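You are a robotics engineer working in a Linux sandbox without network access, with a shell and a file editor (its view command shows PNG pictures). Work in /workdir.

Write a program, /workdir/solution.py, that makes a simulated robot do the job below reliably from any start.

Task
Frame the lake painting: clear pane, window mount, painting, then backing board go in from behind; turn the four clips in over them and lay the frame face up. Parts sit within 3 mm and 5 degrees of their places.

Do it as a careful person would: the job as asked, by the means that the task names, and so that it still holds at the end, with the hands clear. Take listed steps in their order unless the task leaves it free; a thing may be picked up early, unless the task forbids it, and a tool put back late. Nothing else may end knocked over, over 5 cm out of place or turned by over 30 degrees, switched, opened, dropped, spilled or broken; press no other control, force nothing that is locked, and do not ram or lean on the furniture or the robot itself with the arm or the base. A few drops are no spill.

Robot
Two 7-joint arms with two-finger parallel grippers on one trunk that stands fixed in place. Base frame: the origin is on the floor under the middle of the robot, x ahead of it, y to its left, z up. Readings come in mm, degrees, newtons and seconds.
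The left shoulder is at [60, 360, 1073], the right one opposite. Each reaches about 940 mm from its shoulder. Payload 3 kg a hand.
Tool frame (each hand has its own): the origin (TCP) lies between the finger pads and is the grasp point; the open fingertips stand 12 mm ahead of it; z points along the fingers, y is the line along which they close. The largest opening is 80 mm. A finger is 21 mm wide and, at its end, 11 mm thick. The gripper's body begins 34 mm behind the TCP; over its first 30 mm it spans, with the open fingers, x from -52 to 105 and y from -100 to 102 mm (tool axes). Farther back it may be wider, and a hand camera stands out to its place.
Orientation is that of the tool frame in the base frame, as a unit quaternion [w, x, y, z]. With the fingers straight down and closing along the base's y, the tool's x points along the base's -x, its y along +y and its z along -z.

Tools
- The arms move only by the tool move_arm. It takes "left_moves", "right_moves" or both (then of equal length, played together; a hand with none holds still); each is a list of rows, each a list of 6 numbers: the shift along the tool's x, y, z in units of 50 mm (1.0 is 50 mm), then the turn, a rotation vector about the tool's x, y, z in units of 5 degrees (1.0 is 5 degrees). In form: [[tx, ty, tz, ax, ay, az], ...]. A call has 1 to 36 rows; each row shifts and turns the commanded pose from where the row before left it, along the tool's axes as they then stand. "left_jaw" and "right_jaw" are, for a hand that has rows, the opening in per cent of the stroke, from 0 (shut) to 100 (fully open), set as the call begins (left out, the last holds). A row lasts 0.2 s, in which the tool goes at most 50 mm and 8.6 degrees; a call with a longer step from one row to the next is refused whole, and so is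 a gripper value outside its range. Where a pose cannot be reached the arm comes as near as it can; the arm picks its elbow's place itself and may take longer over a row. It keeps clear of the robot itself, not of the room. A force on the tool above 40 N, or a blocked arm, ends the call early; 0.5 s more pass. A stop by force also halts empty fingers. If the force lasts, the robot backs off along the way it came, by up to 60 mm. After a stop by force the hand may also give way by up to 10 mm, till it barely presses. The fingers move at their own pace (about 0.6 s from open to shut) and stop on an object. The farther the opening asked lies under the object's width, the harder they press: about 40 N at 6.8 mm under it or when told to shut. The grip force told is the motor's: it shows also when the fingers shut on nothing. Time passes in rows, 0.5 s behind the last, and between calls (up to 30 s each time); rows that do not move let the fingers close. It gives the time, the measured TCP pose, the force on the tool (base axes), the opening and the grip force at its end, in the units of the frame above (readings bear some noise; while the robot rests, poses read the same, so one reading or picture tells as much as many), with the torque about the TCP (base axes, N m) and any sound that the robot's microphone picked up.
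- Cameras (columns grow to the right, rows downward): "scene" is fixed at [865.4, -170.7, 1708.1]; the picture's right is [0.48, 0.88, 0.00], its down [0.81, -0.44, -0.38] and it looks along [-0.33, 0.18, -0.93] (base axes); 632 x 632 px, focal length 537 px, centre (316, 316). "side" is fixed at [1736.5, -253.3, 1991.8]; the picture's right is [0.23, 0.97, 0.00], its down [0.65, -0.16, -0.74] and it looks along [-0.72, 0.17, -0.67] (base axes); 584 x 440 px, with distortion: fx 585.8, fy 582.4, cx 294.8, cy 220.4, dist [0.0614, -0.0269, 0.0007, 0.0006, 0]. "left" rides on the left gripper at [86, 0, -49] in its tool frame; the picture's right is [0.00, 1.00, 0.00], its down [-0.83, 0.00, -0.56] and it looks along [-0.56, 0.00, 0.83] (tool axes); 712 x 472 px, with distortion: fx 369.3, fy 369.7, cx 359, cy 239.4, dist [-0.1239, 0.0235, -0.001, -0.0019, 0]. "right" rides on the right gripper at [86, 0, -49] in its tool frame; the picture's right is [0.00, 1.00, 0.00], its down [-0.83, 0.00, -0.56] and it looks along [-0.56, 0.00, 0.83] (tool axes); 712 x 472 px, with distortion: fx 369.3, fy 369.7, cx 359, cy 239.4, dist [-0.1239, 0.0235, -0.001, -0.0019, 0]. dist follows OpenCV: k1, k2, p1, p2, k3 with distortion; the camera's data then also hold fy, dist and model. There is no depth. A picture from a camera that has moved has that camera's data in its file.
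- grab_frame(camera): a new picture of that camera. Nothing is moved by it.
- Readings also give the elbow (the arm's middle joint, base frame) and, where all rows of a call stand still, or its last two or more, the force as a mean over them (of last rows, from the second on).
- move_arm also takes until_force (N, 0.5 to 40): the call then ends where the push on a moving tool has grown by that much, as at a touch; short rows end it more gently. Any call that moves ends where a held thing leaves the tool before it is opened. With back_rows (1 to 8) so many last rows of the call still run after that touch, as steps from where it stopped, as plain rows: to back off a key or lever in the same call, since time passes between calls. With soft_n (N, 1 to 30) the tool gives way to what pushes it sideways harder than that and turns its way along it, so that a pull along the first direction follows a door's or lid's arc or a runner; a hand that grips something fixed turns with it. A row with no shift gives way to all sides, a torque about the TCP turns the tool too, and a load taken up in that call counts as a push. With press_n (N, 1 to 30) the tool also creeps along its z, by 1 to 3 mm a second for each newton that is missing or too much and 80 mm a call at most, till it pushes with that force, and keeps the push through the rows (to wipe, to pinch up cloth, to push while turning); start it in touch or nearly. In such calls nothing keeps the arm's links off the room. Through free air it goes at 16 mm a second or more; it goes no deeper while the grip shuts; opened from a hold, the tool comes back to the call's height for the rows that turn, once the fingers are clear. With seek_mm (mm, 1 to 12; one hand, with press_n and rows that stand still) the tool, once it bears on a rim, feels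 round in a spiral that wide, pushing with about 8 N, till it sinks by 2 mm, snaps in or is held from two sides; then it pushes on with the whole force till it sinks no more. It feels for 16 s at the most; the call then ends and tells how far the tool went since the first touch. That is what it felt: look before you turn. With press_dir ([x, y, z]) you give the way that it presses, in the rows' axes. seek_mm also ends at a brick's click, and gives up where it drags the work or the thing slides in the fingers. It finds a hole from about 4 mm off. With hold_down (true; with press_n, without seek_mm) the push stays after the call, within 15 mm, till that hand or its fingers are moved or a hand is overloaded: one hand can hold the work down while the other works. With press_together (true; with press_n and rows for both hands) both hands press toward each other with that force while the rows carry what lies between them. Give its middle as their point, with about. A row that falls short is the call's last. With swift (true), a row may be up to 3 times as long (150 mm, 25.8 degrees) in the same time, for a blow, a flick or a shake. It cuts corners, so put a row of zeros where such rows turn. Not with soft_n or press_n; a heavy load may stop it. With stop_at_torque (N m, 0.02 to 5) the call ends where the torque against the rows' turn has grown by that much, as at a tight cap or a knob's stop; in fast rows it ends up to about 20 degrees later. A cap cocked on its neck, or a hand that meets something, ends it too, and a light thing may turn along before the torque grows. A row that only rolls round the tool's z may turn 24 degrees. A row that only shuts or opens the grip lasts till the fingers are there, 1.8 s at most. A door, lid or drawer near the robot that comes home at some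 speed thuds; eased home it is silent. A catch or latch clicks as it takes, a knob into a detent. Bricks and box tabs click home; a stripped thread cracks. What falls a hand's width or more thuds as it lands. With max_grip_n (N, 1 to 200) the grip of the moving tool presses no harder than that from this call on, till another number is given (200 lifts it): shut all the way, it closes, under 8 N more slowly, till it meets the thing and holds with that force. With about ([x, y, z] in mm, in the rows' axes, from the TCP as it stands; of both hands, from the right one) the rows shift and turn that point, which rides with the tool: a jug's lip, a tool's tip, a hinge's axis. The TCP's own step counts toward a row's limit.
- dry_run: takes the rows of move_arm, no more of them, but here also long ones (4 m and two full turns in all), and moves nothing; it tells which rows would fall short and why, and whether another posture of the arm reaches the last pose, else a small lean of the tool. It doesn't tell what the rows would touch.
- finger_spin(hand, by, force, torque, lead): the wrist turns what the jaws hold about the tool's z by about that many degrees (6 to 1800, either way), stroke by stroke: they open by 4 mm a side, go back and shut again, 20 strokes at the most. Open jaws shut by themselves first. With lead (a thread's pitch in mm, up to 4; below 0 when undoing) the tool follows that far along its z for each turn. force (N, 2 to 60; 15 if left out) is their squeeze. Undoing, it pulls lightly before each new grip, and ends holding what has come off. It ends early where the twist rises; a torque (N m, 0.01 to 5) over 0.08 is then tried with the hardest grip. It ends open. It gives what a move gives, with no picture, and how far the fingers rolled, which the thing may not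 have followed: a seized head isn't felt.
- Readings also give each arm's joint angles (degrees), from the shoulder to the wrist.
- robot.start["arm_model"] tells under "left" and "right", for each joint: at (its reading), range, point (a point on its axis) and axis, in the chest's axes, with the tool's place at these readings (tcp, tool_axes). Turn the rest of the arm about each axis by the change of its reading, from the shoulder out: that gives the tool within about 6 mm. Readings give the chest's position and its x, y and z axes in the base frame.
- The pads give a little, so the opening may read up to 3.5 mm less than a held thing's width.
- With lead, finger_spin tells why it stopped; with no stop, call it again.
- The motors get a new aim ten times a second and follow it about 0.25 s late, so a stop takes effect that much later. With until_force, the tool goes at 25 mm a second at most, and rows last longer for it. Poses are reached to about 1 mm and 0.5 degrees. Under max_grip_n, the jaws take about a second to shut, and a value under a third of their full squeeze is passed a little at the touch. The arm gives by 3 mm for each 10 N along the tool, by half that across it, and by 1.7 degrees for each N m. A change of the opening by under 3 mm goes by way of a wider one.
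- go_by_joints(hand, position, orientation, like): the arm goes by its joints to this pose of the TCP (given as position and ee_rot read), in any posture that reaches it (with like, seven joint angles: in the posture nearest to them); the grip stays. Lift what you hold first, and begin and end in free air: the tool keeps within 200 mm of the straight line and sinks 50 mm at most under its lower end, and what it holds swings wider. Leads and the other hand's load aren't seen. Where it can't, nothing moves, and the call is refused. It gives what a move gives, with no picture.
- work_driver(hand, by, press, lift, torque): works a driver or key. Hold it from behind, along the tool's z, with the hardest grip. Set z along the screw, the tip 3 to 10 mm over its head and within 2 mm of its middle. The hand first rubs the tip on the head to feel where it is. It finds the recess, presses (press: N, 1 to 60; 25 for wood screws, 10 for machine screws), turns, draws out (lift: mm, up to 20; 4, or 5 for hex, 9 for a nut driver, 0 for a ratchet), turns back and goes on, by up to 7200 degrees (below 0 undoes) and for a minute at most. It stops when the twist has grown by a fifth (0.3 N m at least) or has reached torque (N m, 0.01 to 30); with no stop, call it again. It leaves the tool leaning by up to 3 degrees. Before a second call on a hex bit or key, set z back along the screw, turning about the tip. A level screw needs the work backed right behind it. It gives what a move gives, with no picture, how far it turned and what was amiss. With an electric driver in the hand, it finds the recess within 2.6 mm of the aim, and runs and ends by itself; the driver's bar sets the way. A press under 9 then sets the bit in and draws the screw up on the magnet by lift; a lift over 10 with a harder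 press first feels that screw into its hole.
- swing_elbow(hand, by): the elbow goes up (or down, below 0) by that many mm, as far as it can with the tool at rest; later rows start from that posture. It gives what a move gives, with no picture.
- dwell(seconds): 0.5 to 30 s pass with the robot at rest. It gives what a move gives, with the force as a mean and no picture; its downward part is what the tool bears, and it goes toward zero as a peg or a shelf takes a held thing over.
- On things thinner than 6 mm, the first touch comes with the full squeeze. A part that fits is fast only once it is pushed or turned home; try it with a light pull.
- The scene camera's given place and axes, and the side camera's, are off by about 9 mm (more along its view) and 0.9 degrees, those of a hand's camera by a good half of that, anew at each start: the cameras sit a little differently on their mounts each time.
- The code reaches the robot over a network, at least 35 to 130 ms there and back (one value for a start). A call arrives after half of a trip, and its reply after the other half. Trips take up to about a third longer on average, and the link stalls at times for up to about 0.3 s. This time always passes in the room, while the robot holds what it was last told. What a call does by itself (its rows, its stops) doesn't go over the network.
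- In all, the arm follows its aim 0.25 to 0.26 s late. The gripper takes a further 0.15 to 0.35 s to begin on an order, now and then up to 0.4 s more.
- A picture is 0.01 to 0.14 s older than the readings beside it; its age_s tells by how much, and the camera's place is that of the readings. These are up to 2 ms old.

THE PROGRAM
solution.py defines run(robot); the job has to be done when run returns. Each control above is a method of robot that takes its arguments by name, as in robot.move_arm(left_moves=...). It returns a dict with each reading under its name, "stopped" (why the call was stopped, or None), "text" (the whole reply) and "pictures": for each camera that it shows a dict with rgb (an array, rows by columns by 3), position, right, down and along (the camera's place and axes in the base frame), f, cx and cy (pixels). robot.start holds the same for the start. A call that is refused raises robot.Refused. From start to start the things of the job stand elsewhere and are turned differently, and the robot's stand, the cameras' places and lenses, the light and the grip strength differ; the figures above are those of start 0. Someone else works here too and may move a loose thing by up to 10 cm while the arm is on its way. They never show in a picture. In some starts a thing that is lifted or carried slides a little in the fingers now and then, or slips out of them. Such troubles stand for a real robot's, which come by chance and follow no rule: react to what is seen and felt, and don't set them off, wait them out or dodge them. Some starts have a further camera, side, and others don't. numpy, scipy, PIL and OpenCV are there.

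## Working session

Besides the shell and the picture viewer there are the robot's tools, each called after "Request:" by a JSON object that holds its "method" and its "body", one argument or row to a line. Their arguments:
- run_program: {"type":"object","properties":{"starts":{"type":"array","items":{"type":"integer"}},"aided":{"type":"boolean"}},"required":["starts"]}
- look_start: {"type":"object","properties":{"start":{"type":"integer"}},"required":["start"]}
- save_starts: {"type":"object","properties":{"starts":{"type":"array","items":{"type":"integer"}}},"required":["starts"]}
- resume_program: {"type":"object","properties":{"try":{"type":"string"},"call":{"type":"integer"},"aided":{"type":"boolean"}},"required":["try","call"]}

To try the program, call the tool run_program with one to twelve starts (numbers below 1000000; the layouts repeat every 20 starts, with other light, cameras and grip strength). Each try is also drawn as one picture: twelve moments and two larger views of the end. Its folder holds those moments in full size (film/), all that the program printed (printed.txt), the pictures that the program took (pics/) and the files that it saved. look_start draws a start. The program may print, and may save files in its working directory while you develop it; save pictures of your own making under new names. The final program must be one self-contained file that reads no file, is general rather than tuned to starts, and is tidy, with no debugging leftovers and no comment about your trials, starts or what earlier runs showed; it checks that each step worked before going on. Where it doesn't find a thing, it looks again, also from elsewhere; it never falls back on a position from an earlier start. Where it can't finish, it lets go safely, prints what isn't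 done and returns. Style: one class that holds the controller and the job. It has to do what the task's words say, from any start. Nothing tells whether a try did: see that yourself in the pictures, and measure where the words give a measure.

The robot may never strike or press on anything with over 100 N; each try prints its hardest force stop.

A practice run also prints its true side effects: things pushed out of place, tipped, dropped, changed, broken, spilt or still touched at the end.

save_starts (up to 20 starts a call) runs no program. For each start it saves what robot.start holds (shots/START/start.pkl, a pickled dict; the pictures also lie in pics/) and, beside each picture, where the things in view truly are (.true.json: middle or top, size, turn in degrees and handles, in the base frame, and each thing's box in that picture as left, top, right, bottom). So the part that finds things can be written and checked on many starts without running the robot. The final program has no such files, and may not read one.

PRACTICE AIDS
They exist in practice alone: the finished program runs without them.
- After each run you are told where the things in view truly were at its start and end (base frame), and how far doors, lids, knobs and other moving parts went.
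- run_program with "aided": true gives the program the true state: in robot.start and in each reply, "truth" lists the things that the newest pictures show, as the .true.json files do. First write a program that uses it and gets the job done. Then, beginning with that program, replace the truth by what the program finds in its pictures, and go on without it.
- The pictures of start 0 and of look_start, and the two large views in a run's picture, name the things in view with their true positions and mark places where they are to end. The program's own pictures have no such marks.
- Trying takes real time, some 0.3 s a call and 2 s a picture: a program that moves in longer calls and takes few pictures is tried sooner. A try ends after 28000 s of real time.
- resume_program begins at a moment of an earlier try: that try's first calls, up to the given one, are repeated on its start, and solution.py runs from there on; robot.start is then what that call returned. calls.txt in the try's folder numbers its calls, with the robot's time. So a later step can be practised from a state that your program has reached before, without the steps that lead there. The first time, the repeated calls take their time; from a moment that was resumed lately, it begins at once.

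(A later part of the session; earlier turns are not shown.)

```bash
cd /workdir && ls && wc -l src/* && cat dev/build.sh && cat src/a_head.py src/b_arm.py
```

```text
__pycache__
dev
pics
runs
shots
solution.py
src
start0
tmp
  124 src/a_head.py
  289 src/b_arm.py
  177 src/c_see.py
  224 src/d_find.py
  214 src/e_sheets.py
   71 src/f_clips.py
  150 src/g_flip.py
   35 src/h_run.py
 1284 total
#!/bin/bash
# build.sh dev [extra.py] | final
cd /workdir
if [ "$1" = final ]; then cat src/[a-z]_*.py | grep -v '# DEV$' > solution.py
else cat src/[a-z]_*.py $2 dev/rec.py > solution.py; fi
python3 -m py_compile solution.py && wc -l solution.py
"""Frames the lake painting: four sheets go into the frame, the clips are turned, the frame is turned over.

Poses are 4x4 matrices in the base frame (mm). The frame's and a block's own axes have their origin on the
table, x along the long side, y away from the robot and z up. A sheet's have their origin in its middle, x
along its long side, y towards its top edge and z out of its face.
"""
import itertools

import cv2
import numpy as np
from scipy.ndimage import gaussian_filter1d
from scipy.optimize import least_squares
from scipy.spatial.transform import Rotation

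HANDS = ("left", "right")
OTHER = {"left": "right", "right": "left"}
UP = np.array([0.0, 0.0, 1.0])
ROLLS = range(0, 360, 30)

# The things: half lengths and heights in mm.
TABLE_GUESS = 760.0
FRAME, FRAME_HEIGHT = np.array([110.9, 85.4]), 18.0
REBATE, REBATE_FLOOR = np.array([90.0, 64.5]), 8.4
PIVOTS, FIN_HEIGHT = np.array([100.5, 75.0]), 10.0
BLOCK, BLOCK_HEIGHT = np.array([65.0, 44.0]), 22.0
SLOT, SLOT_FLOOR, SLOT_LEAN = 22.0, 6.0, 3.7
SHEET = np.array([89.0, 63.5])
SHEET_POINTS = np.array([(x, y, 0) for x in np.linspace(-1, 1, 19) for y in np.linspace(-1, 1, 11)]) * [*SHEET, 0]
SHEETS = {"clear pane": 2.0, "window mount": 2.0, "painting": 2.0, "backing board": 3.0}
CLIPS = {"near": (0, -1), "right": (1, 0), "far": (0, 1), "left": (-1, 0)}

# A sheet goes in at this slope, in degrees. Before, its foot hovers here (y, z).
SLOPE, HOVER = 55.0, np.array([25.0, 62.0])
# It is held this far from its top edge, the deeper the better; the mount has only its border to be held by.
BITES, BORDER_BITE = (25.0, 17.0, 10.0), 17.0
# To be taken up, the frame stands out this far over the table's edge, and is held this far from its own.
OVERHANG, DEEP = 28.0, 8.5

# The hand: fingertips, camera and the balls (x, y, z, radius) that wrap it, in the tool's axes.
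TIP, TIP_THICKNESS = 12.0, 11.0
CAMERA = np.array([[0, -0.8271, -0.562, 86], [1, 0, 0, 0], [0, -0.562, 0.8271, -49], [0, 0, 0, 1]])
HAND_BALLS = np.array(
    [(x, y, z, 20) for x in (-14, 14) for y in range(-84, 85, 28) for z in (-53, -84)]
    + [(-34, 0, -53, 20), (-60, 0, -92, 32), (50, 0, -80, 22), (87, 0, -56, 27)]
    + [(0, 0, z, 62) for z in (-135, -200, -255)], float)

# The robot's own plate and arm feet as boxes (middle, half lengths), from its chest.
TRUNK = [((0, 0, -358), (160, 480, 25)), ((45, 360, -130), (95, 85, 210)), ((45, -360, -130), (95, 85, 210))]


def shift(x=0.0, y=0.0, z=0.0):
    pose = np.eye(4)
    pose[:3, 3] = x, y, z
    return pose


def turn(axis, degrees):
    pose = np.eye(4)
    pose[:3, :3] = Rotation.from_euler(axis, degrees, degrees=True).as_matrix()
    return pose


def inverse(pose):
    return np.linalg.inv(pose)


def place(pose, points):
    return np.asarray(points, float) @ pose[:3, :3].T + pose[:3, 3]


def yaw(pose):
    return np.degrees(np.arctan2(pose[1, 0], pose[0, 0]))


def apart(a, b):
    """Distance and angle between two poses."""
    angle = Rotation.from_matrix(a[:3, :3].T @ b[:3, :3]).magnitude()
    return np.linalg.norm(a[:3, 3] - b[:3, 3]), np.degrees(angle)


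def filled(ways, step, angle):
    """Equally long ways, with poses put in between so that no leg is longer than a step or an angle."""
    ways = np.array(ways)
    poses = [ways[:, 0]]
    for a, b in zip(ways.swapaxes(0, 1), ways.swapaxes(0, 1)[1:]):
        rotation = Rotation.from_matrix(a[:, :3, :3].swapaxes(1, 2) @ b[:, :3, :3]).as_rotvec(degrees=True)
        distance = b[:, :3, 3] - a[:, :3, 3]
        count = int(max(np.linalg.norm(distance, axis=1).max() / step, np.linalg.norm(rotation, axis=1).max() / angle))
        for share in np.linspace(0, 1, count + 2)[1:]:
            poses.append(a.copy())
            poses[-1][:, :3, :3] = a[:, :3, :3] @ Rotation.from_rotvec(rotation * share, degrees=True).as_matrix()
            poses[-1][:, :3, 3] += distance * share
    return np.stack(poses, 1)


def box(half_x, half_y, height):
    """The corners of a box that stands on the origin."""
    return np.array(list(itertools.product((-half_x, half_x), (-half_y, half_y), (0, height))))


def fingers_down(spin=0.0):
    """The tool pointing down and closing along y, then spun about the vertical."""
    return turn("z", spin) @ turn("y", 180)


class Framer:
    """The controller and the job. A step that does not work out raises RuntimeError."""

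    def __init__(self, robot):
        self.robot = robot
        self.readings = dict(robot.start)
        self.random = np.random.default_rng(0)
        self.arms = {hand: self.arm_model(hand) for hand in HANDS}
        self.mounts = {}
        self.table = TABLE_GUESS
        self.edge = None
        self.frame = None
        self.blocks = {}
        self.slots = {}
        self.sorted = False
        self.seated = []
        self.clips_turned = False
        self.face_up = False

    # ---- Readings and moves ----

    def call(self, control, **arguments):
        reply = getattr(self.robot, control)(**arguments)
        self.readings.update(reply)
        return reply

    def tool(self, hand):
        w, x, y, z = self.readings[hand + "_ee_rot"]
        pose = shift(*self.readings[hand + "_position"])
        pose[:3, :3] = Rotation.from_quat([x, y, z, w]).as_matrix()
        return pose

    def joints(self, hand):
        return np.array(self.readings[hand + "_joint angles"], float)

    def gap(self, hand):
        return self.readings[hand + "_finger_gap"]

    def force(self, hand):
        """The force on the resting tool, as a mean."""
        return np.array(self.call("dwell", seconds=0.5)[hand + "_contact_force"])

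    def rows(self, hand, way, step, angle):
        poses = filled([[self.tool(hand), *way]], step, angle)[0]
        steps = inverse(poses[:-1]) @ poses[1:]
        turns = Rotation.from_matrix(steps[:, :3, :3]).as_rotvec(degrees=True)
        return np.hstack([steps[:, :3, 3] / 50, turns / 5]).tolist()

    def move(self, hand, *way, step=35.0, angle=7.0, jaw=None, **options):
        """Goes through the poses in straight lines. Tells whether it went on to the end without a stop."""
        rows = self.rows(hand, way, step, angle)
        if jaw is not None:
            options[hand + "_jaw"] = jaw / 0.8
        for first in range(0, len(rows), 36):
            if self.call("move_arm", **{hand + "_moves": rows[first:first + 36]}, **options)["stopped"]:
                return False
        return True

    def go(self, hand, *way, **options):
        """A move that has to arrive."""
        unstopped = self.move(hand, *way, **options)
        for _ in range(2):
            distance, angle = apart(self.tool(hand), way[-1])
            if distance < 5 and angle < 2:
                return
            pressed = np.linalg.norm(self.readings[hand + "_contact_force"]) > 8
            if not unstopped or pressed or distance > 25 or angle > 10:
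                break
            unstopped = self.move(hand, way[-1], step=10)
        raise RuntimeError(f"the {hand} hand did not get where it was sent ({self.readings['stopped']})")

    def holds(self, hand, least=0.3, most=FRAME_HEIGHT + 12):
        return least < self.gap(hand) < most

    def carry(self, hand, *way, **options):
        """A move with a thing in the hand. Tells whether the thing is still there at the end."""
        try:
            self.go(hand, *way, **options)
        except RuntimeError:
            if self.holds(hand):
                raise
        return self.holds(hand)

    def home_in(self, hand, goal, point=(0, 0, 0), within=(0.4, 0.4, 0.4), **options):
        """Corrects the pose till a point that rides with the tool is in place, measured along the frame's axes."""
        for attempt in range(7):
            now = self.tool(hand)
            miss = place(goal, point) - place(now, point)
            askew = apart(now, goal)[1] > 0.55
            if not askew and (abs(miss @ self.frame[:3, :3]) < np.array(within) + 0.05 * attempt).all():
                return
            if not self.move(hand, goal if askew else shift(*miss) @ now, step=5, **options):
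                return

    def grip(self, hand, gap, **options):
        self.call("move_arm", **{hand + "_moves": [[0] * 6], hand + "_jaw": gap / 0.8}, **options)
        return self.gap(hand)

    def open(self, hand, gap=80):
        for _ in range(2):
            if abs(self.gap(hand) - gap) > 3:
                self.grip(hand, gap, max_grip_n=200)

    def feel(self, hand, goal, force=3.0, step=2.0):
        """Creeps towards a pose. Tells whether something stood in the way."""
        return not self.move(hand, goal, step=step, until_force=force)

    def lift(self, hand, height):
        self.move(hand, shift(z=height) @ self.tool(hand))

    def in_reach(self, hand, way):
        reply = self.robot.dry_run(**{hand + "_moves": self.rows(hand, way, 400, 90)})
        self.note("dry run", reply["text"][:300]) if "every row is in reach" not in reply["text"] else None  # DEV
        return "every row is in reach" in reply["text"]

    # ---- The arms' model, and ways through free air ----

    def arm_model(self, hand):
        model = self.robot.start["arm_model"][hand]
        chest = shift(*self.robot.start["chest position"])
        chest[:3, :3] = np.transpose(self.robot.start["chest axes"])
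        points = place(chest, model["point"])
        axes = np.array(model["axis"]) @ chest[:3, :3].T
        axes /= np.linalg.norm(axes, axis=1, keepdims=True)
        twists = np.zeros((7, 4, 4))
        twists[:, :3, :3] = np.cross(np.eye(3), axes[:, None])
        twists[:, :3, 3] = np.cross(points, axes)
        tool = shift(*model["tcp"])
        tool[:3, :3] = np.transpose(model["tool_axes"])
        low, high = np.transpose(model["range"])
        return dict(at=np.array(model["at"]), low=low, high=high, points=points, axes=axes, twists=twists,
                    tool=chest @ tool)

    def links(self, hand, postures):
        """Tool poses, joint points and joint axes for many postures at once."""
        arm = self.arms[hand]
        angles = np.radians(postures - arm["at"])[:, :, None, None]
        chain = np.tile(np.eye(4), (len(postures), 1, 1))
        points, axes = [], []
        for joint, twist in enumerate(arm["twists"]):
            points.append(chain[:, :3, :3] @ arm["points"][joint] + chain[:, :3, 3])
            axes.append(chain[:, :3, :3] @ arm["axes"][joint])
            angle = angles[:, joint]
            chain = chain @ (np.eye(4) + np.sin(angle) * twist + (1 - np.cos(angle)) * (twist @ twist))
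        return chain @ arm["tool"], np.stack(points, 1), np.stack(axes, 1)

    def solve(self, hand, goals, postures, rounds=45):
        """Postures for many goals, and how far each stays from the joints' limits (below 0: out of reach)."""
        arm = self.arms[hand]
        middle, half = (arm["high"] + arm["low"]) / 2, (arm["high"] - arm["low"]) / 2
        goals = np.asarray(goals)
        postures = np.broadcast_to(postures, (len(goals), 7))
        for left in range(rounds, -1, -1):
            tools, points, axes = self.links(hand, postures)
            twist = Rotation.from_matrix(goals[:, :3, :3] @ tools[:, :3, :3].swapaxes(1, 2)).as_rotvec()
            miss = np.hstack([goals[:, :3, 3] - tools[:, :3, 3], 300 * twist])
            if left == 0:
                break
            jacobian = np.dstack([np.cross(axes, tools[:, None, :3, 3] - points), 300 * axes]).swapaxes(1, 2)
            off_middle = (postures - middle) / half
            drift = (left > 5) * (-0.2 * off_middle ** 7 - 0.03 * off_middle * [0, 0, 1, 0, 0, 0, 0])
            rest = miss[..., None] - jacobian @ drift[..., None]
            pull = np.linalg.solve(jacobian @ jacobian.swapaxes(1, 2) + 150 * np.eye(6), rest)
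            change = drift + (jacobian.swapaxes(1, 2) @ pull)[..., 0]
            change *= np.minimum(1, 0.3 / (abs(change).max(1, keepdims=True) + 1e-9))
            postures = np.clip(postures + np.degrees(change), arm["low"], arm["high"])
        spare = np.minimum(postures - arm["low"], arm["high"] - postures)
        spare[:, 3] = np.minimum(spare[:, 3], 2 * (postures[:, 3] - 27))
        miss = np.linalg.norm(miss, axis=1)
        return postures, np.where(miss < 1.5, spare.min(1), -miss)

    def seeds(self, hand):
        """Postures to begin a search from: the present one, and the elbow up with the wrist in several ways."""
        wrists = [(0, 60, -130), (0, 60, 40), (110, 60, -110), (110, 60, 60), (-110, 60, -130), (-110, 60, 20)]
        return np.array([self.joints(hand)] + [(10, 30, 0, 100, *wrist) for wrist in wrists], float)

    def balls(self, hand, postures):
        """Middles and radii of balls that wrap the arm and the hand; the fingers' come last."""
        tools, points, _ = self.links(hand, postures)
        shoulder, elbow, wrist = points[:, 0], points[:, 3], points[:, 4]
        arm = [shoulder + (elbow - shoulder) * k for k in (0.3, 0.65, 1)]
        arm += [elbow + (wrist - elbow) * k for k in (0.25, 0.5, 0.75, 1)]
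        fingers = [(0, side * (self.gap(hand) / 2 + 7), -3, 16) for side in (-1, 1)]
        own = np.vstack([HAND_BALLS, fingers])
        middles = own[:, :3] @ tools[:, :3, :3].swapaxes(1, 2) + tools[:, None, :3, 3]
        return np.concatenate([np.stack(arm, 1), middles], 1), np.r_[85, 85, 85, 75, 80, 80, 80, own[:, 3]]

    def standing(self, name, lean=SLOT_LEAN):
        """A sheet's pose in its slot."""
        hand, side = self.slots[name]
        return self.blocks[hand] @ shift(0, side * SLOT, SLOT_FLOOR) @ turn("x", 90 - lean) @ shift(y=SHEET[1])

    def obstacles(self, but=None):
        """Boxes (pose, half lengths) for the table and for what stands on it."""
        table = shift(z=self.table) if self.edge is None else self.edge @ shift(y=2000)
        boxes = [(table @ shift(z=-25), (2000, 2000, 25))]
        if self.frame is not None and but != "frame":
            boxes.append((self.frame, (*FRAME, FRAME_HEIGHT)))
            boxes += [(self.frame @ shift(*PIVOTS * side), (8, 8, FRAME_HEIGHT + FIN_HEIGHT)) for side in CLIPS.values()]
        if not self.sorted:
            boxes.append((table, (2000, 2000, SLOT_FLOOR + 2 * SHEET[1])))
        boxes += [(block, (*BLOCK, BLOCK_HEIGHT)) for block in self.blocks.values()]
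        return boxes + [(self.standing(name, 0), (SHEET[0] + 10, SHEET[1], 16)) for name in self.slots if name != but]

    def room(self, middles, radii, boxes):
        """The least distance of the balls from the boxes."""
        distances = [np.linalg.norm(np.maximum(abs(place(inverse(pose), middles)) - half, 0), axis=-1)
                     for pose, half in boxes]
        return (np.min(distances, 0) - radii).min(-1)

    def clearance(self, hand, postures, working=False, but=None):
        """How far the arm keeps from the room, the trunk and the other arm. Working fingers may touch things."""
        middles, radii = self.balls(hand, postures)
        if working:
            middles, radii = middles[:, :-2], radii[:-2]
        others, their_radii = self.balls(OTHER[hand], self.joints(OTHER[hand])[None])
        squares = (middles ** 2).sum(-1)[..., None] + (others[0] ** 2).sum(-1) - 2 * middles @ others[0].T
        from_arm = (np.sqrt(np.maximum(squares, 0)) - radii[:, None] - their_radii).min((1, 2))
        trunk = [(shift(*self.robot.start["chest position"]) @ shift(*middle), half) for middle, half in TRUNK]
        from_trunk = self.room(middles[:, 5:], radii[5:], trunk)
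        return np.min([self.room(middles, radii, self.obstacles(but)), from_arm - 25, from_trunk - 15], 0)

    def routes(self, hand, goal):
        """Free ways to a posture, straight or by one posture between, the shortest first."""
        start = self.joints(hand)
        arm = self.arms[hand]
        ends = self.clearance(hand, np.array([start, goal])) - 3
        share = np.linspace(0, 1, 41)
        needed = np.minimum(45, np.minimum(ends[0] + 200 * share, ends[1] + 200 * share[::-1]))
        for count, spread in ((1, 0), (40, 12), (60, 25), (80, 40)):
            vias = (start + goal) / 2 + self.random.normal(0, spread, (count, 7))
            vias = np.clip(vias, arm["low"] + 8, arm["high"] - 8)
            ways = np.concatenate([np.linspace(start, vias, 21, axis=1)[:, :-1], np.linspace(vias, goal, 21, axis=1)], 1)
            free = (self.clearance(hand, ways.reshape(-1, 7)).reshape(count, -1) >= needed).all(1)
            lengths = np.linalg.norm(vias - start, axis=1) + np.linalg.norm(goal - vias, axis=1)
            for index in [i for i in np.argsort(lengths) if free[i]][:2]:
                yield [vias[index], goal] if spread else [goal]

    def travel(self, hand, pose, posture):
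        """Takes the empty hand to a pose by its joints. Tells whether it got there."""
        for route in itertools.islice(self.routes(hand, posture), 3):
            stages = [self.joints(hand)]
            for corner in route:
                count = int(abs(corner - stages[-1]).max() // 60) + 1
                stages += list(np.linspace(stages[-1], corner, count + 1)[1:])
            poses = list(self.links(hand, np.array(stages[1:]))[0][:-1]) + [pose]
            try:
                for stage, through in zip(stages[1:], poses):
                    x, y, z, w = Rotation.from_matrix(through[:3, :3]).as_quat().tolist()
                    if self.call("go_by_joints", hand=hand, position=through[:3, 3].tolist(),
                                 orientation=[w, x, y, z], like=stage.tolist())["stopped"]:
                        raise RuntimeError(f"the {hand} arm met something on its way")
            except self.robot.Refused:
                if abs(self.joints(hand) - stages[0]).max() > 1:
                    return False
                continue
            return apart(self.tool(hand), pose)[0] < 8
        return False

    def choose(self, hand, ways, costs=0, but=None):
        """Those of several equally long ways that the arm can follow, as (cost, index, first posture)."""
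        seeds, ways = self.seeds(hand), filled(ways, 30, 20)
        index = np.repeat(np.arange(len(ways)), len(seeds))
        first, spare = self.solve(hand, ways[index, 0], np.tile(seeds, (len(ways), 1)))
        clear = self.clearance(hand, first)
        distinct = np.zeros(len(index), bool)
        distinct[np.unique(np.column_stack([index, np.round(first / 25)]), axis=0, return_index=True)[1]] = True
        postures = first
        for step in range(1, ways.shape[1] + 1):
            good = (spare > 3) & (clear > 3) & distinct
            index, first, postures, spare, clear, distinct = (
                column[good] for column in (index, first, postures, spare, clear, distinct))
            if step == ways.shape[1] or not good.any():
                break
            onward, margin = self.solve(hand, ways[index, step], postures, 8)
            distinct = abs(onward - postures).max(1) < 70
            postures, spare = onward, np.minimum(spare, margin)
            clear = np.minimum(clear, self.clearance(hand, postures, True, but))
        cost = (np.linalg.norm((first - self.joints(hand)) * [1, 1, 1, 1, 0.7, 0.7, 0.4], axis=1) / 10
                + np.maximum(0, 30 - spare) + np.maximum(0, 30 - clear) / 2 + abs(first[:, 2]) / 6
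                + np.broadcast_to(costs, len(ways))[index])
        return [(cost[i], index[i], first[i]) for i in np.argsort(cost)]

    def try_reach(self, ways, costs=0, hands=HANDS, but=None):
        """Takes an empty hand to the start of the most convenient way. Tells which hand and which way, or None."""
        if len(hands) > 1:
            for hand in hands:
                self.retire(hand)
        choices = [(*choice, hand) for hand in hands for choice in self.choose(hand, ways, costs, but)[:8]]
        self.note("reach", len(ways), [(c[3], int(c[1]), round(c[0])) for c in sorted(choices, key=lambda c: c[0])[:5]])  # DEV
        for _, index, posture, hand in sorted(choices, key=lambda choice: choice[0]):
            way = ways[index]
            if self.travel(hand, way[0], posture) and (len(way) == 1 or self.in_reach(hand, way[1:])):
                return hand, index
        return None

    def reach(self, ways, costs=0, hands=HANDS, but=None):
        choice = self.try_reach(ways, costs, hands, but)
        if choice is None:
            raise RuntimeError("no arm has a free way to where it is needed")
        return choice

    def retire(self, hand):
        """Takes the empty hand up and to its own side, out of the other's way."""
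        x, y, _ = self.arms[hand]["points"][0]
        spot = shift(x, y, self.table + 370) @ turn("z", 22 * np.sign(y)) @ shift(430)
        if apart(self.tool(hand), spot)[0] > 30:
            self.reach([[spot @ fingers_down(spin)] for spin in range(0, 360, 45)], hands=[hand])
```

```bash
cd /workdir && cat src/e_sheets.py
```

```text
    # ---- Laying the sheets in ----

    def floor(self):
        """The height above the table on which the next sheet comes to lie."""
        return REBATE_FLOOR + sum(SHEETS[name] for name in self.seated)

    def leaning(self, y, z, slope=SLOPE):
        """The pose of a sheet that leans towards the robot, face down, with its foot at a place over the frame."""
        return self.frame @ shift(0, y, z) @ turn("x", 180 - slope) @ shift(y=SHEET[1])

    def pinch(self, offset, tilt, flip, inset=0.0, aside=0.0):
        """The tool's pose from the middle of an edge that it grips; y points out of the thing and z across it."""
        return shift(offset, -inset, -aside) @ turn("z", tilt) @ turn("x", 90) @ turn("z", flip)

    def cradle(self, hinge, length, angle, pitch, pinch):
        """The tool's pose at the near edge of a thing that stands at an angle on its far edge."""
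        return hinge @ turn("x", -angle) @ shift(y=-length) @ turn("x", 180 + angle - pitch) @ pinch

    def ramp(self, offset, tilt, flip):
        """The way on which the lower finger lets a leaning sheet down, and then slips out from under it."""
        hinge = self.frame @ shift(0, REBATE[1], self.floor())
        last = np.degrees(np.arcsin((FRAME_HEIGHT + 12.5 - self.floor()) / (2 * SHEET[1])))
        way = [self.cradle(hinge, 2 * SHEET[1], SLOPE - 2 + k * (last + 2 - SLOPE), SLOPE,
                           self.pinch(offset, tilt * (1 - k), flip, 4 - 12 * k, 12)) for k in np.linspace(0, 1, 7)]
        return way + [shift(*self.frame[:3, :3] @ step) @ way[-1] for step in ((0, -9, 2), (0, -20, 60))]

    def carries(self, name):
        """Ways for a sheet from its slot to above the frame that keep clear of the others, the lowest first."""
        lifted = shift(z=78) @ self.standing(name, 0)
        hover = self.leaning(*HOVER)
        for forward, height in ((0, 0), (25, 0), (50, 0), (80, 0), (0, 80)):
            out = shift(z=height) @ lifted @ shift(z=forward)
            across = place(inverse(self.frame), out[:3, 3])[1]
            for y in (25, min(25, across), min(25, across) - 40):
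                way = [lifted, out, self.leaning(y, 80 + height, 70), hover]
                points = np.array([place(pose, SHEET_POINTS) for pose in filled([way], 10, 5)[0]])
                if self.room(points, 0, self.obstacles(name)).min() > 7:
                    yield way
                    break

    def approach(self, name):
        """Brings a hand over a standing sheet, turned so that it can do all the rest. Gives hand, grip and carry."""
        upright = self.standing(name, 0)
        bites = [bite for bite in BITES if name != "window mount" or bite <= BORDER_BITE]
        grips = list(itertools.product((-34, 34), (0, -13, 13, -26, 26), (0, 180), bites))
        costs = [abs(tilt) + 12 * (offset * (90 - flip) > 0) - 2 * bite for offset, tilt, flip, bite in grips]
        for carry in self.carries(name):
            ways = []
            for grip in grips:
                hold = shift(y=SHEET[1]) @ self.pinch(*grip)
                sheets = [shift(z=55 + grip[3]) @ upright, upright, *carry, self.leaning(REBATE[1], self.floor())]
                ways.append([sheet @ hold for sheet in sheets] + self.ramp(*grip[:3])[3::3])
            fitting = [i for i, way in enumerate(ways)
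                       if self.room(place(way[1], HAND_BALLS[:, :3]), HAND_BALLS[:, 3], [(upright, (*SHEET, 2))]) > 4]
            choice = self.try_reach([ways[i] for i in fitting], [costs[i] for i in fitting], but=name)
            if choice:
                return choice[0], grips[fitting[choice[1]]], carry
        raise RuntimeError(f"no hand can take the {name} to the frame")

    def still_stands(self, view, side):
        """Whether a block's edges show where they are expected."""
        for name in self.slots:
            if name != "clear pane":
                self.hide(view, place(self.standing(name) @ shift(z=-2), box(*SHEET + 2, 4)))
        top = self.blocks[side] @ shift(z=BLOCK_HEIGHT)
        axis, _, _, _, weight = self.trace(view, top, BLOCK, 3.5, BLOCK_HEIGHT).T
        self.note("stands", axis, weight, show=(view, top, BLOCK, np.zeros((0, 3))))  # DEV
        return len(axis) > 0 and all(np.mean(weight[axis == k] > 0) >= 0.5 for k in set(axis))

    def pick(self, name):
        """Grips a standing sheet by its top edge, once its block is seen to stand where it stood."""
        side = self.slots[name][0]
        for _ in range(5):
            hand, grip, carry = self.approach(name)
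            self.open(hand, 50)
            if not self.still_stands(self.snap(hand), side):
                self.lift(hand, 60)
                self.find_block(side)
                continue
            gripping = self.standing(name, 0) @ shift(y=SHEET[1]) @ self.pinch(*grip)
            self.go(hand, shift(z=25 + grip[3]) @ gripping, jaw=32)
            if not self.feel(hand, gripping, 4, 5):
                self.home_in(hand, gripping, within=(0.8, 0.8, 0.8))
                self.grip(hand, 0)
                self.note("picked", name, hand, grip, self.gap(hand), self.readings[hand + "_grasp_force"])  # DEV
                if self.holds(hand, most=4.5):
                    return hand, grip, carry, inverse(self.standing(name, 0)) @ gripping
                self.grip(hand, 32)
            self.lift(hand, 100)
            self.find_block(side)
        raise RuntimeError(f"the {name} cannot be gripped")

    def watch(self, hand, hold, name):
        """Measures the frame and the held sheet in one picture of the other hand. Gives the true hold, or None."""
        view = self.snap(OTHER[hand])
        sheet = self.tool(hand) @ inverse(hold)
        roughs = [self.search(view, sheet, SHEET, reach, np.arange(-angle, angle + 1), 1)[0]
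                  for reach, angle in ((3, 2), (8, 6), (16, 12), (32, 20), (55, 32))]
        glass = name == "clear pane"
        outline = SHEET - 0.9 if glass else SHEET + 0.6
        fits = [self.fit(view, rough, outline, (4, 2.5, 2), glass=glass) for rough in [sheet, *roughs]]
        scores = [share - min(0.2, apart(fitted, sheet)[0] / 100) for fitted, _, share in fits]
        seen = fits[np.argmax(scores)][0]
        _, shown, share = fits[np.argmax(scores)]; self.note("sheet", (inverse(sheet) @ seen)[:2, 3], yaw(inverse(sheet) @ seen), max(scores), len(shown), share, show=(view, seen, SHEET, shown))  # DEV
        self.hide(view, place(seen, box(*SHEET + 6, 0)))
        found = self.sight_frame(view, self.frame)
        if found:
            self.frame = found[0]
        return inverse(seen) @ self.tool(hand) if found and max(scores) > 0.3 else None

    def observe(self, hand, hold):
        """Brings the other hand's camera to where it sees the frame and most of the held sheet that leans over it."""
        side = 1 if hand == "left" else -1
        eyes = np.array([(x * side, y, z) for x in (0, 60, 130, 200)
                         for y, z in ((80, 270), (130, 255), (180, 230), (60, 340), (130, 330), (20, 380))])
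        spot, sheet = self.frame @ shift(0, 15, 40), self.leaning(REBATE[1] - 11, FRAME_HEIGHT + 7)
        rim = place(sheet, SHEET_POINTS[(abs(SHEET_POINTS[:, :2]) == SHEET).any(1)])
        sights = np.linspace(rim, place(spot, eyes)[:, None], 16)[..., None, :]
        distances = np.linalg.norm(sights - place(sheet @ hold, HAND_BALLS[:, :3]), axis=-1)
        hidden = (distances < HAND_BALLS[:, 3]).any((0, 3)).mean(1)
        costs = 150 * hidden + np.linalg.norm(eyes - (0, 100, 260), axis=1) / 8
        index = self.reach(self.viewpoints(spot, eyes)[0], np.repeat(costs, len(ROLLS)), [OTHER[hand]])[1]
        self.note("observe", eyes[index // 12], hidden[index // 12], hidden.min())  # DEV
        self.open(OTHER[hand])

    def lower_in(self, hand, hold, name):
        """Stands the held sheet's foot in the rebate, against the far wall. Tells whether that went smoothly."""
        slope, half = np.radians(SLOPE), SHEETS[name] / 2
        y, z = REBATE[1] - half * np.sin(slope), self.floor() + half * np.cos(slope) + 1
        foot = place(inverse(hold), (0, -SHEET[1], 0))
        above, down = (self.leaning(y - 10, height) @ hold for height in (FRAME_HEIGHT + 3, z))
        self.home_in(hand, above, foot, (0.4, 1.5, 1.0))
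        if self.feel(hand, down, 2.5, 2) and self.tool(hand)[2, 3] > down[2, 3] + 1.8:
            return False
        self.home_in(hand, down, foot, (0.7, 2.0, 0.7))
        self.move(hand, self.leaning(y + 0.6, z) @ hold, step=3)
        self.home_in(hand, self.leaning(y + 0.6, z) @ hold, foot, (1.0, 0.6, 1.0))
        return self.holds(hand)

    def set_foot(self, hand, hold, name):
        """Aims the held sheet by the other hand's pictures and stands it in the rebate. Tells whether it is still held."""
        self.observe(hand, hold)
        for _ in range(5):
            seen = self.watch(hand, hold, name)
            if seen is not None:
                hold = seen
                if not self.carry(hand, self.leaning(REBATE[1] - 11, FRAME_HEIGHT + 7) @ hold, step=10):
                    return False
                seen = self.watch(hand, hold, name)
                if seen is not None and self.lower_in(hand, seen, name):
                    return True
            if not self.carry(hand, self.leaning(*HOVER + self.random.uniform(-8, 8, 2)) @ hold, step=10):
                return False
        raise RuntimeError(f"the {name} does not go into the rebate")

    def let_down(self, hand, grip):
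        ramp = self.ramp(*grip[:3])
        self.grip(hand, 8)
        self.move(hand, ramp[0], jaw=24)
        self.move(hand, *ramp[1:-2], step=6)
        self.move(hand, ramp[-2], step=1.5)
        self.move(hand, ramp[-1])

    def nudge(self, hand, x, y, top):
        """Draws the top sheet along by the fingertips."""
        hand, (start, end) = self.fingertips([(0, -50, top), (x, y - 50, top)], hand)
        self.feel(hand, start, 3.5, 2.5)
        touching = self.tool(hand)
        self.move(hand, end @ inverse(start) @ touching, step=1.5, press_n=4, press_dir=(-touching[2, :3]).tolist())
        self.lift(hand, 60)

    def seat(self, hand, name):
        """Feels whether a sheet lies flat in the rebate, and draws it off the rim if it does not."""
        top, depth = self.floor() + SHEETS[name], FRAME_HEIGHT - self.floor()
        self.retire(OTHER[hand])
        for attempt in range(8):
            left, right = (self.probe((x, -42, top), hand) for x in (-68, 68))
            if max(abs(left), abs(right)) < 1.2:
                return True
            believed = self.frame
            self.find_frame(hand)
            if attempt and max(left, right) < 1.2:
                break
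            if apart(believed, self.frame)[0] < 6 and max(left, right) >= 1.2:
                sideways = 6 * np.sign(left - right) * (abs(left - right) > 0.3 * depth)
                onwards = 8 if min(left, right) > 0.45 * depth else 0 if sideways else -5
                self.note("nudge", sideways, onwards)  # DEV
                self.nudge(hand, sideways, onwards, top)
                self.find_frame(hand)
        return False

    def insert(self, name):
        """Takes a sheet from its slot and lays it into the frame. One that drops back into the slot is taken anew."""
        for _ in range(4):
            hand, grip, carry, hold = self.pick(name)
            if self.carry(hand, carry[0] @ hold, step=12):
                self.note("lifted", self.gap(hand))  # DEV
                break
            self.open(hand, 50)
            self.note("slipped", show=(self.snap(hand), self.standing(name), SHEET, np.zeros((0, 3))))  # DEV
            self.find_block(self.slots[name][0])
        else:
            raise RuntimeError(f"the {name} keeps slipping out of the fingers")
        if (self.carry(hand, *(sheet @ hold for sheet in carry[1:]), step=25, angle=5)
                and self.set_foot(hand, hold, name)):
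            self.let_down(hand, grip)
        else:
            self.note("slipped late"); self.snap(hand); self.snap(OTHER[hand])  # DEV
            self.open(hand, 24)
            self.lift(hand, 60)
        del self.slots[name]
        if not self.seat(hand, name):
            raise RuntimeError(f"the {name} does not lie in the rebate")
        self.seated.append(name)
```

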